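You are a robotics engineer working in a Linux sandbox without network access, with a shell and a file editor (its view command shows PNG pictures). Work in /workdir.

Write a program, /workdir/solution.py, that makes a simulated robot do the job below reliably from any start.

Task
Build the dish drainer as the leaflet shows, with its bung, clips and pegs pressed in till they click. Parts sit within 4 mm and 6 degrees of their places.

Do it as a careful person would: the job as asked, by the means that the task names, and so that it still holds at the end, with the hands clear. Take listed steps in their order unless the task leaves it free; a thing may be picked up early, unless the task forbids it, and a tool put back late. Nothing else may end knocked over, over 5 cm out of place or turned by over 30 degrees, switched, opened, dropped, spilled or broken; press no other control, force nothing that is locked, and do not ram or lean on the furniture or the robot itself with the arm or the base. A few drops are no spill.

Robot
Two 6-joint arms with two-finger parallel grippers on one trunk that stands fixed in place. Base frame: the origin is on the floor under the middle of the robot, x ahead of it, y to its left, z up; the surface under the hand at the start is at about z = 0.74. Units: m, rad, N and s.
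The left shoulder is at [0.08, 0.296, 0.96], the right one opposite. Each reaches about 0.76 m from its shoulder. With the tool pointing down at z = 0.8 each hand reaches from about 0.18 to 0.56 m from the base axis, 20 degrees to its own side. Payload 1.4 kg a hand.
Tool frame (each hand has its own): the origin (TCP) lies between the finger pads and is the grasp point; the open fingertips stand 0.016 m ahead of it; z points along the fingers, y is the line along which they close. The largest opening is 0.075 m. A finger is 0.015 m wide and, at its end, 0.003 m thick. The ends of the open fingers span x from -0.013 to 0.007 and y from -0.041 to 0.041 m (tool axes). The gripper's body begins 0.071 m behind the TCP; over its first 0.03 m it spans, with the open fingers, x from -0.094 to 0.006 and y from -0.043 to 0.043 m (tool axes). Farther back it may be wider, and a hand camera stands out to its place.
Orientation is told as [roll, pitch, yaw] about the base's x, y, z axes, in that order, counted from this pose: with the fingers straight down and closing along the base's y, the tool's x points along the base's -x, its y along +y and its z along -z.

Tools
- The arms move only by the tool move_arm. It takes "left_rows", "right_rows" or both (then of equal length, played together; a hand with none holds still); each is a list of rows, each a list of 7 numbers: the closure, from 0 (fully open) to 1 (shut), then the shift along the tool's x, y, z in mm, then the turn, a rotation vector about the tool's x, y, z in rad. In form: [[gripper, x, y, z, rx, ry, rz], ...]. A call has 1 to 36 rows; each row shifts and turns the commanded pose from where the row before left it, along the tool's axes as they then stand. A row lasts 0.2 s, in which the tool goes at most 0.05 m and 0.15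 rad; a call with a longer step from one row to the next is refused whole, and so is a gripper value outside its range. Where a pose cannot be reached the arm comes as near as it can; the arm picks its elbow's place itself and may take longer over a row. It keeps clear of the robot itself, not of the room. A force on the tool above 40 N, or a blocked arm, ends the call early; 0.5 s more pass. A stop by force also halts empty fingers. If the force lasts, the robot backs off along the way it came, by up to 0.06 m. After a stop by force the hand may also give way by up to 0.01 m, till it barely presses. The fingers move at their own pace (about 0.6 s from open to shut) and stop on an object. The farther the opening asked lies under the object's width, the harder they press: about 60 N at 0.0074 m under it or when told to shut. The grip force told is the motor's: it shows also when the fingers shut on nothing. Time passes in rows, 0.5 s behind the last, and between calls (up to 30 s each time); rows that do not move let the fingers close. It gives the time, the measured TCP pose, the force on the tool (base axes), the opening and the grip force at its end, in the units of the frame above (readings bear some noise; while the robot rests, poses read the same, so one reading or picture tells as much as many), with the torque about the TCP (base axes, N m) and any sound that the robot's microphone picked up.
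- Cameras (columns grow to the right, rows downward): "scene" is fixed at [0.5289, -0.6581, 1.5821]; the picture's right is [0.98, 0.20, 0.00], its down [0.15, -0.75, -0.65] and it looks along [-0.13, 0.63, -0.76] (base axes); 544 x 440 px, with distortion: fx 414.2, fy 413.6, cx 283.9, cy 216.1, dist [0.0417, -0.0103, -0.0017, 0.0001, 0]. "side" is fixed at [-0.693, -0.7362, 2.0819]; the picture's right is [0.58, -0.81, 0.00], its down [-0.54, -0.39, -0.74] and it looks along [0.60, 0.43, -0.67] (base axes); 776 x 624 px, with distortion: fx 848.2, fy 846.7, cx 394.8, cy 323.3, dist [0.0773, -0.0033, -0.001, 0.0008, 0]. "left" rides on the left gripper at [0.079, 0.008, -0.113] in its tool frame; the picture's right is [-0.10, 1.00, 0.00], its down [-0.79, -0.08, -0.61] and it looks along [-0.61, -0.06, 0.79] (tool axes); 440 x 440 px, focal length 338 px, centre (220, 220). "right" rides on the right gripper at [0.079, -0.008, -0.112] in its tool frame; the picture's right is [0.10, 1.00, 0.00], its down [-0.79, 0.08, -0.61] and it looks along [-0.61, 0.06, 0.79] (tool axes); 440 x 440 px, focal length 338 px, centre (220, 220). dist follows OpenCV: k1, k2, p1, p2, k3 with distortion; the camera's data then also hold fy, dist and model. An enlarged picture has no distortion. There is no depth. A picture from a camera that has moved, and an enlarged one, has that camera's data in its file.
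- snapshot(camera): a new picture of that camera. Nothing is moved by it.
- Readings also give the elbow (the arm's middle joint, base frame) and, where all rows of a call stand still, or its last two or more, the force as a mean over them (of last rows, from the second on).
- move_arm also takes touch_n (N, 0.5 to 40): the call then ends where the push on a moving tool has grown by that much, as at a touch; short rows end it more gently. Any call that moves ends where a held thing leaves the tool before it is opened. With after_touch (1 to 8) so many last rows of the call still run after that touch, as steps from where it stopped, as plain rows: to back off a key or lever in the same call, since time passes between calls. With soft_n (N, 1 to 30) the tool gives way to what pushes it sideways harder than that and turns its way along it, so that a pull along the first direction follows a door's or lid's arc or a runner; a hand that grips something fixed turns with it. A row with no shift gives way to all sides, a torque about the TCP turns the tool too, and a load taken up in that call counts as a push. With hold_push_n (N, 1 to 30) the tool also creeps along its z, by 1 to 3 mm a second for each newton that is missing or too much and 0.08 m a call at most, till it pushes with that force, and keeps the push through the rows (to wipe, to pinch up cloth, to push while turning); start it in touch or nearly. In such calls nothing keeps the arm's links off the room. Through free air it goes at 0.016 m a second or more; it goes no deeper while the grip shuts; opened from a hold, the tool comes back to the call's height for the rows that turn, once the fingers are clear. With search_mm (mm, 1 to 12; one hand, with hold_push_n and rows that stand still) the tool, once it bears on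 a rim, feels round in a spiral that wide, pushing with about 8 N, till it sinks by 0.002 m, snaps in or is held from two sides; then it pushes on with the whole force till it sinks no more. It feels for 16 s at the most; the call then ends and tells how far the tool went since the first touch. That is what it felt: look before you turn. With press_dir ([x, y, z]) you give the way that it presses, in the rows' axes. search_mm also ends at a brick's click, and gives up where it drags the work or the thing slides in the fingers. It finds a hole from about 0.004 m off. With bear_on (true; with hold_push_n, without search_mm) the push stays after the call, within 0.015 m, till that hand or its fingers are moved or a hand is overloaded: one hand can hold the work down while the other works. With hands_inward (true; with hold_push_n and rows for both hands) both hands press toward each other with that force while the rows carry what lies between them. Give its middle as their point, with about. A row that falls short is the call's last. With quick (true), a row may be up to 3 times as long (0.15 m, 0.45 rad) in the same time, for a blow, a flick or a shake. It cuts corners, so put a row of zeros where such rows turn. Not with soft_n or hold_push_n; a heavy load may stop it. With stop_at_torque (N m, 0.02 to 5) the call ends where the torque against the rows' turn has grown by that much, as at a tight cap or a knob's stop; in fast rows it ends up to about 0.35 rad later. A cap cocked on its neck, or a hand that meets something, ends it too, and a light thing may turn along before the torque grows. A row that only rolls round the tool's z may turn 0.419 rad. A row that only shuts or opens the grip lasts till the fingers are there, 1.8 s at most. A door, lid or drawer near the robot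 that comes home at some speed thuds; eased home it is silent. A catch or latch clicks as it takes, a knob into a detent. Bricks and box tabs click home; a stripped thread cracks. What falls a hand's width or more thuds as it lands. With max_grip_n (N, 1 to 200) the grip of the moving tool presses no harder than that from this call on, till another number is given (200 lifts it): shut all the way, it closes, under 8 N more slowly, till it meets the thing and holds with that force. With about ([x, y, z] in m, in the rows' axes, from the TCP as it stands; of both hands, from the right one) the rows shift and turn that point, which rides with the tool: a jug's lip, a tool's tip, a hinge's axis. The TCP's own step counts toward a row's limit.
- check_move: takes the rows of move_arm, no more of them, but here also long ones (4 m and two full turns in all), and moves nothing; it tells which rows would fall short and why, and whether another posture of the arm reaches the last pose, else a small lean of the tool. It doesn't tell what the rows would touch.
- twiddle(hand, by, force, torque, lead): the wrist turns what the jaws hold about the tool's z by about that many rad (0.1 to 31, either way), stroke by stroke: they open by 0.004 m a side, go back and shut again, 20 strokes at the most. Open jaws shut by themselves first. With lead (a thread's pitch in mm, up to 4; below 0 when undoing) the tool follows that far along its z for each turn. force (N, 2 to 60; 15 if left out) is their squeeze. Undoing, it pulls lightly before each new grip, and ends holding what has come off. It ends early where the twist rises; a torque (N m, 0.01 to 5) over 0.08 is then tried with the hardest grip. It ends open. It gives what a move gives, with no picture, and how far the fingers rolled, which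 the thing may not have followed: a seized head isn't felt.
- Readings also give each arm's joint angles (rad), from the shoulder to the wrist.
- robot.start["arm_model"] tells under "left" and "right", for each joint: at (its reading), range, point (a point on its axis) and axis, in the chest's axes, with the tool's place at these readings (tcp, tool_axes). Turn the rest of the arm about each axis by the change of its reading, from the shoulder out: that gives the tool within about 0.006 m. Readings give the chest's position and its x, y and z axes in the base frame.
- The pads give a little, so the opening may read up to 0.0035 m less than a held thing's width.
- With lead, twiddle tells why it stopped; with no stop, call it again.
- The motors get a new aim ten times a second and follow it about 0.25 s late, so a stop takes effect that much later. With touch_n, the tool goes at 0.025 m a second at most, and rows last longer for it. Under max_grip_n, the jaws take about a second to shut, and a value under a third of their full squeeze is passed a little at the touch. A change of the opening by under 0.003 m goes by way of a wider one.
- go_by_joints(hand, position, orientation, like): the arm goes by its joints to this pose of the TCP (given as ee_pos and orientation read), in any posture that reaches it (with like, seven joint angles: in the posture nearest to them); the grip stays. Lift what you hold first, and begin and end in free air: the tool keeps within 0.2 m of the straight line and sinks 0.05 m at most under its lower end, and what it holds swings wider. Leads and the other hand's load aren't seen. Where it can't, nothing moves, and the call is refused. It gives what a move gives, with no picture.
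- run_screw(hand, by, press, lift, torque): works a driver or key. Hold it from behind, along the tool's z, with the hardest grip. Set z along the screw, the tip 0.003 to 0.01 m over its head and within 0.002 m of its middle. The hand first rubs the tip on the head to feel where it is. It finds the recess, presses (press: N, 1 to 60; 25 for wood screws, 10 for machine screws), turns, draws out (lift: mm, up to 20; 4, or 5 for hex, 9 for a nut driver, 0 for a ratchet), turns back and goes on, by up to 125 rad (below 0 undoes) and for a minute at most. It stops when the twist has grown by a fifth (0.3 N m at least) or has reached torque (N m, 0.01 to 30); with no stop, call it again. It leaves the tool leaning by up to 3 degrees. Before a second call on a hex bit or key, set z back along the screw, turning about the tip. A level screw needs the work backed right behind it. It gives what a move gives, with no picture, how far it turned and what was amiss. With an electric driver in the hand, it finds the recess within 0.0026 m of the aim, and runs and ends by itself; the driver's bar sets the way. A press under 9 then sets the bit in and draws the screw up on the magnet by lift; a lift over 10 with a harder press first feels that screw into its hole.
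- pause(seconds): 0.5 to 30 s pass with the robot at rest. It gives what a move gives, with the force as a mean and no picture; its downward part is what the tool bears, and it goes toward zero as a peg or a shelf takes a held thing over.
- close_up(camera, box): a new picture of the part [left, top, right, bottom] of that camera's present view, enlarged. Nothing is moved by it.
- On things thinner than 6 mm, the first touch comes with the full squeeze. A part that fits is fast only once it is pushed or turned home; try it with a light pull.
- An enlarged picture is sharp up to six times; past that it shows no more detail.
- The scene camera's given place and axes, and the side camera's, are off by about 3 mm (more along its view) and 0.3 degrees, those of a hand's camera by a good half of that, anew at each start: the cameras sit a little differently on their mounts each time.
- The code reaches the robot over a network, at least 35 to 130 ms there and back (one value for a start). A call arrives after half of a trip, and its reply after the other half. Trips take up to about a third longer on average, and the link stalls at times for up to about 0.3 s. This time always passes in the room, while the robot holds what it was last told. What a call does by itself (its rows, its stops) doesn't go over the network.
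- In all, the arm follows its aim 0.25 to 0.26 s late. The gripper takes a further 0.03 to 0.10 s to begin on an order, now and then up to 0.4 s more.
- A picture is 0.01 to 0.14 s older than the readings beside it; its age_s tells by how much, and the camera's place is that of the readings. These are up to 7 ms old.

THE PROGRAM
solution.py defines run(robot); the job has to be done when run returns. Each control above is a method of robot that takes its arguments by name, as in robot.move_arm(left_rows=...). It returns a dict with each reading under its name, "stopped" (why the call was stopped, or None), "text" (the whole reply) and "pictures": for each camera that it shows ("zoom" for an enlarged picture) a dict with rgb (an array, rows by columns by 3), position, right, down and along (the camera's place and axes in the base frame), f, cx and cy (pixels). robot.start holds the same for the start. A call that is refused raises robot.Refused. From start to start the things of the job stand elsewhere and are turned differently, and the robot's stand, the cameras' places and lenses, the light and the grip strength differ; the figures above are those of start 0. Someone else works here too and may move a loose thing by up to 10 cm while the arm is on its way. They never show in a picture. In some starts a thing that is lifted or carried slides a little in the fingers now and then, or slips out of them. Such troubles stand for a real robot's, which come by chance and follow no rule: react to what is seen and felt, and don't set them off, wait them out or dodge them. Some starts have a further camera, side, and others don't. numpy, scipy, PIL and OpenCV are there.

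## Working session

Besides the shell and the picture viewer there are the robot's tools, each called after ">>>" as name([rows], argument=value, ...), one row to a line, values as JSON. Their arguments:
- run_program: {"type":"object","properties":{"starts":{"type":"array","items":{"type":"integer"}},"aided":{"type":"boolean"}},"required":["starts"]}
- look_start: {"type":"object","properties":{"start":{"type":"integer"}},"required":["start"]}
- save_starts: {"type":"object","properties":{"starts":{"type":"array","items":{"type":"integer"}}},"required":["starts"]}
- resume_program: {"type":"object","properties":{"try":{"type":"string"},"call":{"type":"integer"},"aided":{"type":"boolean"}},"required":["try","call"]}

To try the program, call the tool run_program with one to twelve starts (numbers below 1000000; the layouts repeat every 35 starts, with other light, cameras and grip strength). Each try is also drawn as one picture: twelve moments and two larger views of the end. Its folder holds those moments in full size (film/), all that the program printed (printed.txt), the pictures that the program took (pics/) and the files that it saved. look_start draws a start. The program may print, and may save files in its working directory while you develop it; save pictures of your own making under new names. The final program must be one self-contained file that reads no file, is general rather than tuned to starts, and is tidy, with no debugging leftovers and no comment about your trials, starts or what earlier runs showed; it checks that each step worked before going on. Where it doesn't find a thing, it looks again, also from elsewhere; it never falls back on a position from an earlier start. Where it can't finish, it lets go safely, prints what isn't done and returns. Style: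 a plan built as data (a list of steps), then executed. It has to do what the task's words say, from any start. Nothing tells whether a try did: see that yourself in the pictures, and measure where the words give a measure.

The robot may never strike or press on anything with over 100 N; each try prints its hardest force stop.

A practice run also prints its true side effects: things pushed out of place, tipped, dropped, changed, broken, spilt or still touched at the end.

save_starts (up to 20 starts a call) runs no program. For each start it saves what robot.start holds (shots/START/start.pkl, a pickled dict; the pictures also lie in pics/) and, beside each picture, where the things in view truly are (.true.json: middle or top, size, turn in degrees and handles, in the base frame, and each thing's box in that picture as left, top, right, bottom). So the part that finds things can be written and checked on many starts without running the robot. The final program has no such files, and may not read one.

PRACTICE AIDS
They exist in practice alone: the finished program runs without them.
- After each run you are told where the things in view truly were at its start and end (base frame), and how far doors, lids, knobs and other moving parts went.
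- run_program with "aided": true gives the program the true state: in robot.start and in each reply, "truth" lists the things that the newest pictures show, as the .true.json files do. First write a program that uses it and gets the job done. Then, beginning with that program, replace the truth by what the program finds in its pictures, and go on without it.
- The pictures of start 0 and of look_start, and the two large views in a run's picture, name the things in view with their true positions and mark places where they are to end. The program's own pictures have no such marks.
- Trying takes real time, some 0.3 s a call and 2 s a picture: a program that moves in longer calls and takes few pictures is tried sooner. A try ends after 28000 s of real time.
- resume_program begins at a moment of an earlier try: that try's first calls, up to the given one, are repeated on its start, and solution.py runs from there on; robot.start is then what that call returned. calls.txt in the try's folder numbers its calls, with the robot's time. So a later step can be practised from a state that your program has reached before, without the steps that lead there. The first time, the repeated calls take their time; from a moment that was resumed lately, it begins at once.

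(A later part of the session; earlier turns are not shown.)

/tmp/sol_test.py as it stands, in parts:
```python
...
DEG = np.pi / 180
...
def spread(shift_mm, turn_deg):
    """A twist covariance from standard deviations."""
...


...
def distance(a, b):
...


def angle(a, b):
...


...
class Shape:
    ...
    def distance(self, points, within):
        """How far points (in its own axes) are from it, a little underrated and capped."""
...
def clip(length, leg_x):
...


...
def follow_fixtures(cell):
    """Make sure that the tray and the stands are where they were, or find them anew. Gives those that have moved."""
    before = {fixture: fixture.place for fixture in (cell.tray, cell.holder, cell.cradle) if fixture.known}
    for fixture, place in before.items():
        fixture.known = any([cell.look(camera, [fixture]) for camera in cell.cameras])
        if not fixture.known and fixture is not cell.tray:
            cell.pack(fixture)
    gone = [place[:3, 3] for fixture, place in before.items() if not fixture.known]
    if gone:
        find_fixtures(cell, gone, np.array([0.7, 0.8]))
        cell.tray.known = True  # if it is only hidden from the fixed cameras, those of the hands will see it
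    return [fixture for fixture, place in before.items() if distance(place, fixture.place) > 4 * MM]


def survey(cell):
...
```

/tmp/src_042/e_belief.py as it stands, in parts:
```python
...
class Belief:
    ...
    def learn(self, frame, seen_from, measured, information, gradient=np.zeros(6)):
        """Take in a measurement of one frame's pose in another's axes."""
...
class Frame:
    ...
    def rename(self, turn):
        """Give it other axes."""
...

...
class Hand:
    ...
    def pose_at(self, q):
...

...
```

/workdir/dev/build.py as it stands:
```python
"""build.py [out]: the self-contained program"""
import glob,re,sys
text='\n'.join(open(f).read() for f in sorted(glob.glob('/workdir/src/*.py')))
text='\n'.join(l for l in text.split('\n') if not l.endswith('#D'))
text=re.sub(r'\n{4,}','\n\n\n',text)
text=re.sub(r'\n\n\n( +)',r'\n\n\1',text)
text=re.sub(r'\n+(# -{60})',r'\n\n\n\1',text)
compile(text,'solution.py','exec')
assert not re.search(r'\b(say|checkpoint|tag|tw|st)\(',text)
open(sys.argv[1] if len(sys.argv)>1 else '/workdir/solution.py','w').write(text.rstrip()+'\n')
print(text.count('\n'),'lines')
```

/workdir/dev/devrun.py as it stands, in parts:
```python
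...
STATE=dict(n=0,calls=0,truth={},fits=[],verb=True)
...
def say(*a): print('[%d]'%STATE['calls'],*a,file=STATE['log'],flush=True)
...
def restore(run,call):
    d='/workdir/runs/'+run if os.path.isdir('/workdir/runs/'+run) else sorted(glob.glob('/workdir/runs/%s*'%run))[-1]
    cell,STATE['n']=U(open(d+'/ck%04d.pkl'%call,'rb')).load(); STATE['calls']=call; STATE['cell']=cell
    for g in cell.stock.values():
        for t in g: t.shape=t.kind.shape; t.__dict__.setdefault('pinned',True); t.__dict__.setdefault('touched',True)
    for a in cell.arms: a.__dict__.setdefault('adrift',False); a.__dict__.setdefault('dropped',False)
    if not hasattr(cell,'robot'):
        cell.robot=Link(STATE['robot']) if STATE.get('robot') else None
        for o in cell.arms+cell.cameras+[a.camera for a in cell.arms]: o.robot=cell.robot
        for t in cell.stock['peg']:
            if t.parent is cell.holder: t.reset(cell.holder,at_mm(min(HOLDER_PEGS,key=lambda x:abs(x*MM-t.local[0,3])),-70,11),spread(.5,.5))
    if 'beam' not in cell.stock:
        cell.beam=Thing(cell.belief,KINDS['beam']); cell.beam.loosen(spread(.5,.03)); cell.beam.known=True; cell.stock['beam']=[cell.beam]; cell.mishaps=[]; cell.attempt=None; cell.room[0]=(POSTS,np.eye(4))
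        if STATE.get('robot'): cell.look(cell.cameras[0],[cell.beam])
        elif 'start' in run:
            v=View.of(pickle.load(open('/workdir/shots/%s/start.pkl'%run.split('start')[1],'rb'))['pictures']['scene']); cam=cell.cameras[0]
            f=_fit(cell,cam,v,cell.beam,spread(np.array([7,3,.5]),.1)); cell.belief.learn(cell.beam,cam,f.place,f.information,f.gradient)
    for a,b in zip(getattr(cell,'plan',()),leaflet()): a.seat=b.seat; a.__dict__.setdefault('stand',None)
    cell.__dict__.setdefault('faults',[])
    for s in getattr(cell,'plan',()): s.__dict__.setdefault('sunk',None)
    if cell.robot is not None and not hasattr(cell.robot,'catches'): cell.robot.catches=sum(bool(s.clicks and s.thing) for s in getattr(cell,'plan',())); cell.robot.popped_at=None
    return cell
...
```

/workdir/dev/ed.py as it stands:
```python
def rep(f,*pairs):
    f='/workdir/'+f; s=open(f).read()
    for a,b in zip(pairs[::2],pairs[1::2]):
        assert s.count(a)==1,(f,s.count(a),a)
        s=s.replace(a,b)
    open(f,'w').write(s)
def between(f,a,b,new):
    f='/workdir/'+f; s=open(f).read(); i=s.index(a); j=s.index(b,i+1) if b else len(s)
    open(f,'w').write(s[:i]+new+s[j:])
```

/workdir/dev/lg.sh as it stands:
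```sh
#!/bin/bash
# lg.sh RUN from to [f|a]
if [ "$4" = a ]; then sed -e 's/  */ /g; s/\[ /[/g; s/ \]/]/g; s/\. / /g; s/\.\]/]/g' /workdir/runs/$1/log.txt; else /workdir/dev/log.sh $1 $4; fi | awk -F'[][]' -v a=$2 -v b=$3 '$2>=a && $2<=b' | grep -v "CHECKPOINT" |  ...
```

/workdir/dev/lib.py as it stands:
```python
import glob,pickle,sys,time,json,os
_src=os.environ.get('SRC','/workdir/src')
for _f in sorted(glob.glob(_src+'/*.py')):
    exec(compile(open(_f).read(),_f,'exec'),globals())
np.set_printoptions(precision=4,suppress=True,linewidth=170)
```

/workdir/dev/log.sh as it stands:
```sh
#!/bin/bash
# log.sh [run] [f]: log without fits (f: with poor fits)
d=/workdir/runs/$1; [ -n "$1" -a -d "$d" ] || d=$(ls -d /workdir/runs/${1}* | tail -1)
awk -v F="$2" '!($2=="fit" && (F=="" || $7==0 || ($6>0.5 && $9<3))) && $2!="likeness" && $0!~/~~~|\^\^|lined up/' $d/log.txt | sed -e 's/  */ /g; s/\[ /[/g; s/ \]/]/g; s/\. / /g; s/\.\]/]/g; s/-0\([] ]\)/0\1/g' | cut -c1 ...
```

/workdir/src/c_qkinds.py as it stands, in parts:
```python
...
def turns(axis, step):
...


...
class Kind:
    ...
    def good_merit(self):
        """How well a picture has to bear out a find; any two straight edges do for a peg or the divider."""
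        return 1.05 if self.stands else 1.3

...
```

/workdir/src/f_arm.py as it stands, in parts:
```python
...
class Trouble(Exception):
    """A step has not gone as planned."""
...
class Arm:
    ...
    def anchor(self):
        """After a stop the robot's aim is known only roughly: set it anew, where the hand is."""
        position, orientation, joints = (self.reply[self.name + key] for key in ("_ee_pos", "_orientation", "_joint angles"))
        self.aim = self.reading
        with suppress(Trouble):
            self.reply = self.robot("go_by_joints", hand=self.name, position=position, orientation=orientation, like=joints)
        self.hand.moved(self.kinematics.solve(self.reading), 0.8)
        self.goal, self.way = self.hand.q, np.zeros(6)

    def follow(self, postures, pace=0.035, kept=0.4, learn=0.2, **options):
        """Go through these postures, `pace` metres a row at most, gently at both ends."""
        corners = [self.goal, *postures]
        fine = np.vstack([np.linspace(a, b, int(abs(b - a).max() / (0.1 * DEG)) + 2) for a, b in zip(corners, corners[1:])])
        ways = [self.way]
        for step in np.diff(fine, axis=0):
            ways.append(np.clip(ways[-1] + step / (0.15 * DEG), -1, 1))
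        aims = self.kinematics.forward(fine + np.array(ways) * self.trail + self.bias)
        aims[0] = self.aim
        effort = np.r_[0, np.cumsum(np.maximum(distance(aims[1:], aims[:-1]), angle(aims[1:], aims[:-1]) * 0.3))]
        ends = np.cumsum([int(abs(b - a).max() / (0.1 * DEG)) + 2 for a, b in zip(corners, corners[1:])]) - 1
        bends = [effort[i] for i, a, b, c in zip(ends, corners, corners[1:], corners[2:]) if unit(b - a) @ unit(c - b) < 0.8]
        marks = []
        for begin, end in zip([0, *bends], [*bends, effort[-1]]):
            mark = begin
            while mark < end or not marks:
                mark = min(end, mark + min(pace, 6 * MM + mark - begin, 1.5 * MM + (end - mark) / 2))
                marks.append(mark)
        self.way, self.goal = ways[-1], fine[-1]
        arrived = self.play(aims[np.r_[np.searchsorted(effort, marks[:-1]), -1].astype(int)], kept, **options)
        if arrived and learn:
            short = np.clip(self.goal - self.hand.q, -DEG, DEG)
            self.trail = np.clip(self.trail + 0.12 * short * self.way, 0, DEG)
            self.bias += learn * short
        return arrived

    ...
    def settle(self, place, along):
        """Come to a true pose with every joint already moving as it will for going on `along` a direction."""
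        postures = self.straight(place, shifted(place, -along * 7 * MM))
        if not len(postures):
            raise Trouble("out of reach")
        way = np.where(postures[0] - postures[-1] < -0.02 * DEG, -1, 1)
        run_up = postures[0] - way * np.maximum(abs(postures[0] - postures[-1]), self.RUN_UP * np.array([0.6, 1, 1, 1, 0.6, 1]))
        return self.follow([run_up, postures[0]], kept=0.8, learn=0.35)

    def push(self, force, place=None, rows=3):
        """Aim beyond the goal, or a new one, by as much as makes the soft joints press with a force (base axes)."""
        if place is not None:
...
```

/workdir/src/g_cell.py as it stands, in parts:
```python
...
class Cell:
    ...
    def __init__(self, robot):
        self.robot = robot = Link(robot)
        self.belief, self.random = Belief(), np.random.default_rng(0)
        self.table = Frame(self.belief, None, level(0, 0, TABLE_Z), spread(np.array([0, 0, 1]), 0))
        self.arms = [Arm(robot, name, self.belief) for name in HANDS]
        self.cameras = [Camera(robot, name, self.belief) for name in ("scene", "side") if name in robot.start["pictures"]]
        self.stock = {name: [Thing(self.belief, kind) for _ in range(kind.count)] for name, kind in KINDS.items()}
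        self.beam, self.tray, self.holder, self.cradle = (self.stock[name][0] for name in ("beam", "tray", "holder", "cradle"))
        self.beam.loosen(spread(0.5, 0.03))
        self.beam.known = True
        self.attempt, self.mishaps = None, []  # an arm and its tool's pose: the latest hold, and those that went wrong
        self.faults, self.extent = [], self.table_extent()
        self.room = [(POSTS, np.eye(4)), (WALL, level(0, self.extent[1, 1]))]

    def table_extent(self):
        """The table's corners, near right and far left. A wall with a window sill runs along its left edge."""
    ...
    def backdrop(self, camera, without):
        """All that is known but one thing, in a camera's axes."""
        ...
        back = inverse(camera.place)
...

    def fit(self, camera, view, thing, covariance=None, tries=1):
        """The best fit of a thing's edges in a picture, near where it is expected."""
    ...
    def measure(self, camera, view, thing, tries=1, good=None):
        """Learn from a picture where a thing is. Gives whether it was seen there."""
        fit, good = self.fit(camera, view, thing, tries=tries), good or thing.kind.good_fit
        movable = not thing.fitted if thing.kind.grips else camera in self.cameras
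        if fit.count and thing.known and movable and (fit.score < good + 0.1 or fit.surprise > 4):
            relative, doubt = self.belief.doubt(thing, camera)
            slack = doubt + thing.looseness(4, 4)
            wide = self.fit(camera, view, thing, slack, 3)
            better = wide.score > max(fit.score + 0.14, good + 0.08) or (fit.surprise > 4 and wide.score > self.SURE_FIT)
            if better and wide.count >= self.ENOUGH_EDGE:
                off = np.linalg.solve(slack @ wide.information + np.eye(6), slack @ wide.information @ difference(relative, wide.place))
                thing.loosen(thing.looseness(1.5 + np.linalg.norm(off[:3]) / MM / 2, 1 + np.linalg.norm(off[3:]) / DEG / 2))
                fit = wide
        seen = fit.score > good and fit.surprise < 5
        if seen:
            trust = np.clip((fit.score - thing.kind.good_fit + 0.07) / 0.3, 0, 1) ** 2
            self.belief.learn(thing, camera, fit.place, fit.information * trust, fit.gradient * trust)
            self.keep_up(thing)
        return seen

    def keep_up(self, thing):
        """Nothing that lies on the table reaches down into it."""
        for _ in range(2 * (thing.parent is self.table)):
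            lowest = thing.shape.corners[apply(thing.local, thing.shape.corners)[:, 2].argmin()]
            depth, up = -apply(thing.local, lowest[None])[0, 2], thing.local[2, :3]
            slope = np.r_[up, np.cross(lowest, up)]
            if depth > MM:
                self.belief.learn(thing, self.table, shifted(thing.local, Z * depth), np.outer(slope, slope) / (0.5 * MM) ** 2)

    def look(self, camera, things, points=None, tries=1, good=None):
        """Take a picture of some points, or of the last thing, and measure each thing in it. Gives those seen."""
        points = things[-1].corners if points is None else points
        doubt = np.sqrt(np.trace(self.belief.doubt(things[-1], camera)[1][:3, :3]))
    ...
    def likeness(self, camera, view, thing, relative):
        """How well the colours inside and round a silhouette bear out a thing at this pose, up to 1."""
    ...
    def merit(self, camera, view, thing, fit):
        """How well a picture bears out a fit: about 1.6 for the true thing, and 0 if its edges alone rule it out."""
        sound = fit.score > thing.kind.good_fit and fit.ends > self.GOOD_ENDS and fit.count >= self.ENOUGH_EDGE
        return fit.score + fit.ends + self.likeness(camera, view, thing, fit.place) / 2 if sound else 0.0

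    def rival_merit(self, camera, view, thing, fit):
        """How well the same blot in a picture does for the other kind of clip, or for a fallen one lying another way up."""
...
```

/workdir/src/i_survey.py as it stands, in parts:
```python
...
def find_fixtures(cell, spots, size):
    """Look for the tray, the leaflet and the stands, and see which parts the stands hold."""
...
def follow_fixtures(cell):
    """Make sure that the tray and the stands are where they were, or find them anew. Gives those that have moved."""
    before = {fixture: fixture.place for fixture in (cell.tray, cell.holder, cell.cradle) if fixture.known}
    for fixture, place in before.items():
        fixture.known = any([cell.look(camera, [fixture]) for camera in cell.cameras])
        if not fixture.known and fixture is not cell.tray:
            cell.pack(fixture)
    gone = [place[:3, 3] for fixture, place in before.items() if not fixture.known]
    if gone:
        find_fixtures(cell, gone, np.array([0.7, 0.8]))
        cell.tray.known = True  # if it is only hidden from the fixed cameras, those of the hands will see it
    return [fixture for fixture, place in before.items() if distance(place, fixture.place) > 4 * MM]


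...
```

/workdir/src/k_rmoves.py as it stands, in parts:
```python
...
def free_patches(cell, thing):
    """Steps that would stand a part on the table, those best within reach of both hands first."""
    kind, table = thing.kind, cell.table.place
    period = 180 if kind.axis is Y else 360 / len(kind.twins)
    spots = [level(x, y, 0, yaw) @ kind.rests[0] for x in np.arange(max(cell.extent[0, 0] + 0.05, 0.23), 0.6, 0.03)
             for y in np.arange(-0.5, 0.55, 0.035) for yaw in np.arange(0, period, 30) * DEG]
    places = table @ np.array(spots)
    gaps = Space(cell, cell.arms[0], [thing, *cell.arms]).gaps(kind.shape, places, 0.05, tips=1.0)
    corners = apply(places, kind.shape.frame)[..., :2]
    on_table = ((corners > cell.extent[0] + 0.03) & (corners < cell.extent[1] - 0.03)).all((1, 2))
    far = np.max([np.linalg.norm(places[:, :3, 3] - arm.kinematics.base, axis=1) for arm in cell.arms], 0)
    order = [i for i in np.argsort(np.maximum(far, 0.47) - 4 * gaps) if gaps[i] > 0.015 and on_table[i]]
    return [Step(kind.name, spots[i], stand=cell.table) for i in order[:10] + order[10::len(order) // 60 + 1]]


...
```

```bash
cd /workdir && cat runs/046_*/log.txt runs/042_*/log.txt | grep -a -B3 "confirm .* True" | grep -av "^--\|trial" | sed 's/  */ /g' | awk '/ fit /{n=$7} /True/{print n, $3, $6}' | sort -n | head -16 | tr '\n' ';'; echo; cd dev; python - <<'E'
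from devrun import *
import re
STATE['log']=sys.stdout
for s in (76,78,81,83,86,87):
    cks=sorted(int(f[-8:-4]) for f in glob.glob('/workdir/runs/046_start%d/ck*.pkl'%s)); B=[]
    for c in cks[::3]:
        cell=restore('046_start%d'%s,c); B+= [a.bias/DEG for a in cell.arms]
    print(s,abs(np.array(B)).max(0).round(1))
L=[]
for f in glob.glob('/workdir/runs/04[26]_*/log.txt'):
    for m in re.findall(r'\] (?:at grip) \[([^\]]*)\]',open(f).read()): L.append(np.linalg.norm(np.array(m.split(),float)))
print('at grip',np.sort(L)[-10:].round())
L=[]
for f in glob.glob('/workdir/runs/04[26]_*/log.txt'):
    if 'start87' in f or 'start60' in f: continue
    for m in re.findall(r'\] line up \[([^\]]*)\]',open(f).read()): L.append(np.linalg.norm(np.array(m.split(),float)[:2]))
print('line up',np.sort(L)[-14:].round())
E
```

```text
88 divider0 1.42;96 rod5 1.05;101 pot0 1.07;181 divider0 1.45;187 rod6 1.17;227 rod6 1.21;228 long_clip0 1.47;245 pot0 1.06;265 bung0 2.02;275 pot0 2.02;277 bung0 1.93;293 bung0 1.85;299 bung0 1.89;300 bung0 1.70;307 bung0 1.85;307 bung0 1.94;
76 [0.3 0.6 0.9 0.6 0.5 0.6]
78 [0.3 0.7 0.6 0.7 0.4 0.6]
81 [0.4 1.  1.  0.5 0.6 0.5]
83 [0.4 0.4 1.  0.5 0.2 0.3]
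86 [0.2 0.7 1.4 0.9 0.5 0.5]
87 [1.3 2.4 1.9 2.  1.2 0.7]
at grip [5. 5. 5. 5. 5. 5. 6. 6. 6. 7.]
line up [ 6.  6.  6.  6.  6.  6.  6.  6.  6.  7.  7.  8.  9. 12.]
```

```bash
cd /workdir && dev/lg.sh 046_start81 735 901 | grep -v "trial" | cut -c1-120 | head -70; grep -a "sweep gain" runs/046_*/log.txt | cut -d: -f1 | uniq -c; grep -a "missing \[" runs/046_*/log.txt | grep -v "\[\]" | cut -c1-90
```

```text
[740] at grip [-1.4 -1 1] [0.4 -0.2 0.1] short 1.1
[742] at grip [-1.5 -1 1.3] [0.5 -0.3 0.1] short 1.1
[744] at grip [-0.3 1 0.2] [0 0 0] short 1.1
[747] closed gap 2.2 54.6 [4.9 1.1 -1.2] [-0.5 0.9 0.3]
[749] in hand [-4.6 -0.1 1.4] [0.1 -0.1 0] gap 2.2
[752] in hand [-4.6 -0.1 1.4] [0.1 -0.1 0] gap 2.2
[758] at grip [0.6 -1.1 0.6] [0.2 0.1 -0.4] short 0.0
[759] closed gap 37.7 54.0 [0.3 0.1 0] [-0.1 -0.1 0]
[762] in hand [-0.2 0 -0.2] [0 0.3 0] gap 37.7
[770] line up [-0.9 -2 91.8] [-11.9 12 0]
[772] rest [-2.1 -2.7 77.9] [-12 12.3 0.3]
[773] drawn [-1.7 -0.4 78] [-12 12.5 0.5]
[774] righted [2.9 -1.8 79.9] [-0.7 -0.8 0.3]
[775] eased [3.1 -2.7 79.4] [-0.2 -1 0.2]
[775] down [3.1 -2.7 79.4] [-0.2 -1 0.2]
[778] in hand [0.2 0 1.1] [0.2 -0.4 0.1] gap 37.7
[783] line up [-1.1 -3 90.3] [-11.9 12.1 -0.2]
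[786] line up [-0.7 -1.6 92] [-12.1 11.8 0.2]
[788] rest [-2.3 -2.2 78] [-12 12.4 0.4]
[789] drawn [-2.3 0 78] [-12.1 12.6 0.5]
[790] righted [3.3 -1.8 80] [-0.6 -0.6 0.3]
[791] eased [3.8 -2.9 79.6] [-0.3 -1 0]
[791] down [3.8 -2.9 79.6] [-0.3 -1 0]
[794] in hand [0.1 0 1.3] [0.3 -0.4 0.3] gap 37.7
[799] line up [-1.7 -0.9 89.7] [-12 12.1 -0.1]
[801] rest [-1 -3.3 77.9] [-12.2 12.1 0.1]
[802] drawn [-0.7 0 78] [-12.2 12.4 0.5]
[803] righted [3.2 -1.6 79.9] [-0.9 -0.3 0.3]
[804] eased [3.6 -2.6 79.8] [-0.6 -1 0.3]
[804] down [3.6 -2.6 79.8] [-0.6 -1 0.3]
[807] in hand [0.2 0 1.2] [0.3 -0.6 0.3] gap 37.7
[812] line up [-1.1 0 88.9] [-12.1 11.9 0.1]
[815] line up [-2.8 -0.6 89.3] [-12.1 12.2 0.1]
[818] line up [-0.5 -1.6 91.8] [-11.8 11.9 0]
[820] rest [-0.6 -2 77.8] [-12 12.1 0.1]
[821] drawn [-0.1 1.6 77.4] [-11.8 12.3 0.6]
[822] righted [3.7 0 80.3] [-0.4 -0.9 0.4]
[823] eased [3.8 -1.7 80] [-0.4 -1 0.2]
[823] down [3.8 -1.7 80] [-0.4 -1 0.2]
[826] in hand [0.2 0 1.2] [0.3 -0.7 0.4] gap 37.7
[826] TROUBLE the divider does not go in
[832] line up [-0.1 0.6 51.5] [0 0.1 0]
[835] down [-1.2 -0.3 -1.4] [0 0.3 0]
[838] home? True 1.5 -0.5 [-0.3 -1.5 -0.6] [0.1 0 0.1]
[842] left True 3.1 -1.4 [-0.8 -1.2 -1.1] [0 8.9 0.4]
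[849] missing []
[864] ===== divider0 left cost 4.3 [0 0 68] lean 31 
[870] at grip [0.8 -1.2 0.4] [-0.1 -0.3 -0.2] short 0.0
[871] closed gap 2.2 53.9 [-0.3 -0.2 -0.8] [-0.2 -0.4 -0.1]
[873] in hand [0.6 0 0.5] [0 0.9 0] gap 2.2
[879] line up [2.4 2.1 90.4] [12.1 -12.7 0.2]
[882] line up [1.7 1.3 90.6] [12.2 -11.9 0]
[884] rest [-0.9 0.7 77.5] [12.3 -11.7 -0.1]
[885] drawn [-1.9 -1.5 76.2] [12 -11.7 -0.1]
[886] righted [-4.5 -1.1 65] [0.1 1.5 -0.2]
[887] eased [-1.5 -0.2 61.9] [0.3 1.1 -0.1]
[888] down [-1 0.3 0.1] [0 0.6 0]
[892] home? True 1.3 0.6 [-0.4 0.7 0.4] [-0.6 0.2 0.2]
[896] left True 0.2 0.5 [0.9 -0.4 0.4] [-0.5 -0.9 0.1]
[899] lean [-0.7 -0.1 0.2]
[901] lean [-0.6 -0.7 0.5]
[901] UNDONE [] []
[901] real time 2150 cpu 143
      3 runs/046_start79/log.txt
     20 runs/046_start82/log.txt
      5 runs/046_start87/log.txt
runs/046_start82/log.txt:[205] missing ['leaflet0']
runs/046_start82/log.txt:[290] missing ['leaflet0']
runs/046_start82/log.txt:[401] missing ['leaflet0']
runs/046_start82/log.txt:[443] missing ['leaflet0']
runs/046_start82/log.txt:[465] missing ['leaflet0']
runs/046_start82/log.txt:[551] missing ['leaflet0']
runs/046_start82/log.txt:[660] missing ['leaflet0']
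```

```bash
cd /workdir/dev && python - <<'E'
from ed import *
rep('src/g_cell.py',
'''            self.belief.learn(thing, camera, fit.place, fit.information * trust, fit.gradient * trust)
            self.keep_up(thing)
        return seen
''','''            self.belief.learn(thing, camera, fit.place, fit.information * trust, fit.gradient * trust)
            self.keep_up(thing)
            if thing is self.tray and self.facing < 0.5:
                self.face_tray(camera, view, fit.place)
        return seen

    def face_tray(self, camera, view, relative):
        """The tray's rim and slots look the same both ways round: keep to the way that the pictures bear out better."""
        others, both = self.backdrop(camera, self.tray), turns(Z, 180)
        ahead, back = (Fit(view, [(TRAY, relative @ turn)] + others, spread(0.5, 0.1)).score for turn in both)
        self.facing += ahead - back
        say('facing %.2f'%self.facing)  #D
        if self.facing < 0:
            self.tray.rename(both[1])
            self.facing = -self.facing
''',
'''        self.faults, self.extent = [], self.table_extent()
''','''        self.facing = 0.0  # how well the pictures have shown which way round the tray lies
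        self.faults, self.extent = [], self.table_extent()
''',
'''        sound = fit.score > thing.kind.good_fit and fit.ends > self.GOOD_ENDS and fit.count >= self.ENOUGH_EDGE
        return fit.score + fit.ends + self.likeness(camera, view, thing, fit.place) / 2 if sound else 0.0
''','''        sound = fit.score > thing.kind.good_fit and fit.ends > self.GOOD_ENDS and fit.count >= self.ENOUGH_EDGE
        merit = fit.score + fit.ends + self.likeness(camera, view, thing, fit.place) / 2 if sound else 0.0
        return merit if fit.count > 2 * self.ENOUGH_EDGE or merit > 1.3 else 0.0  # a glimpse has to be a good one
''')
rep('src/c_qkinds.py',
'''any two straight edges do for a peg or the divider."""
        return 1.05 if self.stands else 1.3''','''a few straight edges do for the plainest parts."""
        return 1.3 if self.name in ("divider", "peg", "pot") else 1.08''')
rep('src/i_survey.py',
'''    if gone:
        find_fixtures(''','''    if gone:
        cell.facing *= cell.tray.known
        find_fixtures(''')
rep('src/f_arm.py',
'''            self.bias += learn * short
''','''            self.bias = np.clip(self.bias + learn * short, -1.6 * DEG, 1.6 * DEG)
''',
'''        self.goal, self.way = self.hand.q, np.zeros(6)
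''','''        self.goal, self.way, self.bias = self.hand.q, np.zeros(6), self.bias / 2
''',
'''        return self.follow([run_up, postures[0]], kept=0.8, learn=0.35)
''','''        self.follow([run_up, postures[0]], kept=0.8, learn=0.35)
        if distance(self.hand.place, self.hand.pose_at(postures[0])) > 18 * MM:
            raise Trouble("something is in the %s arm's way" % self.name)
''')
rep('src/k_rmoves.py',
'''    order = [i for i in np.argsort(np.maximum(far, 0.47) - 4 * gaps) if''','''    unlucky = sum(np.linalg.norm((places - tool)[:, :2, 3], axis=1) < 0.1 for _, tool in cell.mishaps)
    order = [i for i in np.argsort(np.maximum(far, 0.47) - 4 * gaps + 0.1 * unlucky) if''')
rep('dev/devrun.py',"    cell.__dict__.setdefault('faults',[])","    cell.__dict__.setdefault('faults',[]); cell.__dict__.setdefault('facing',1.)")
E
grep -n "settle(" ../src/*.py | cut -c1-140; sed -n 50,95p ../src/e_belief.py
```

```text
../src/d_vision.py:204:                self._settle(edges, self._explore(edges, open_range) if coarse else np.zeros(6))
../src/d_vision.py:235:    def _settle(self, edges, twist):
../src/f_arm.py:188:    def settle(self, place, along):
../src/l_hands.py:49:    arm.settle(hold.tool(thing.place, 28 * MM), hold.way(tool))
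../src/l_hands.py:164:            self.arm.settle(self.tool(self.step.depth + 5 * MM + max(dip, 2 * MM), twist), -Z)
../src/l_mcheck.py:31:    arm.settle(hold.tool(thing.place, 28 * MM), hold.way(arm.hand.place))

    @property
    def place(self):
        return self.local if self.parent is None else self.parent.place @ self.local

    def slope(self):
        """How its twist depends on the filter's state."""
        out = np.zeros((6, Belief.SIZE))
        out[:, self.span] = np.eye(6)
        return out if self.parent is None else out + carry_twist(inverse(self.local)) @ self.parent.slope()

    def correct(self, step):
        self.local = nudged(self.local, step)

    def reset(self, parent, local, covariance):
        self.parent, self.local = parent, local
        self.belief.covariance[self.span] = self.belief.covariance[:, self.span] = 0
        self.loosen(covariance)

    def loosen(self, covariance):
        self.belief.covariance[self.span, self.span] += covariance

    def rename(self, turn):
        """Give it other axes."""
        self.local, slope, covariance = self.local @ turn, carry_twist(inverse(turn)), self.belief.covariance
        covariance[self.span] = slope @ covariance[self.span]
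        covariance[:, self.span] = covariance[:, self.span] @ slope.T

    def hand_to(self, parent):
        """Let it ride on another frame from now on."""
        self.local, slope = self.belief._relate(self, parent)
        self.parent, covariance = parent, self.belief.covariance
        shared = slope @ covariance
        covariance[self.span], covariance[:, self.span] = shared, shared.T
        covariance[self.span, self.span] = shared @ slope.T


class Hand:
    """Where a gripper truly is, given its motors' angles: each joint is offset, sags, and has play."""

    WANDER = np.array([0.16, 0.14, 0.14, 0.2, 0.2, 0.25]) * DEG
    OFFSET = np.array([1, 1.5, 1.5, 3, 2, 2]) * DEG
    SAG = np.array([0, 0.03, 0.05, 0.4, 0.4, 0]) * DEG
    SLACK = np.array([0, 0, 0, 0.15, 0.15, 0]) * DEG

    def __init__(self, belief, kinematics, q):
```

```bash
cd /workdir/dev && python - <<'E'
from ed import *
rep('src/i_survey.py',
'''        cell.facing *= cell.tray.known
''','',
'''those of the hands will see it
''','''those of the hands will see it
        if angle(before[cell.tray], cell.tray.place) > 90 * DEG:
            cell.tray.rename(turns(Z, 180)[1])
''')
E
python build.py /tmp/sol_test.py && python -c "
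import importlib.util as u; s=u.spec_from_file_location('s','/tmp/sol_test.py'); import sys; m=u.module_from_spec(s); sys.modules['s']=m; s.loader.exec_module(m); print('ok')"; cd .. && rm -rf runs/046_*/v runs/046_*/pics; df -h . | tail -1
```

```text
2782 lines
ok
/dev/vda        252G   45G   37G  55% /
```

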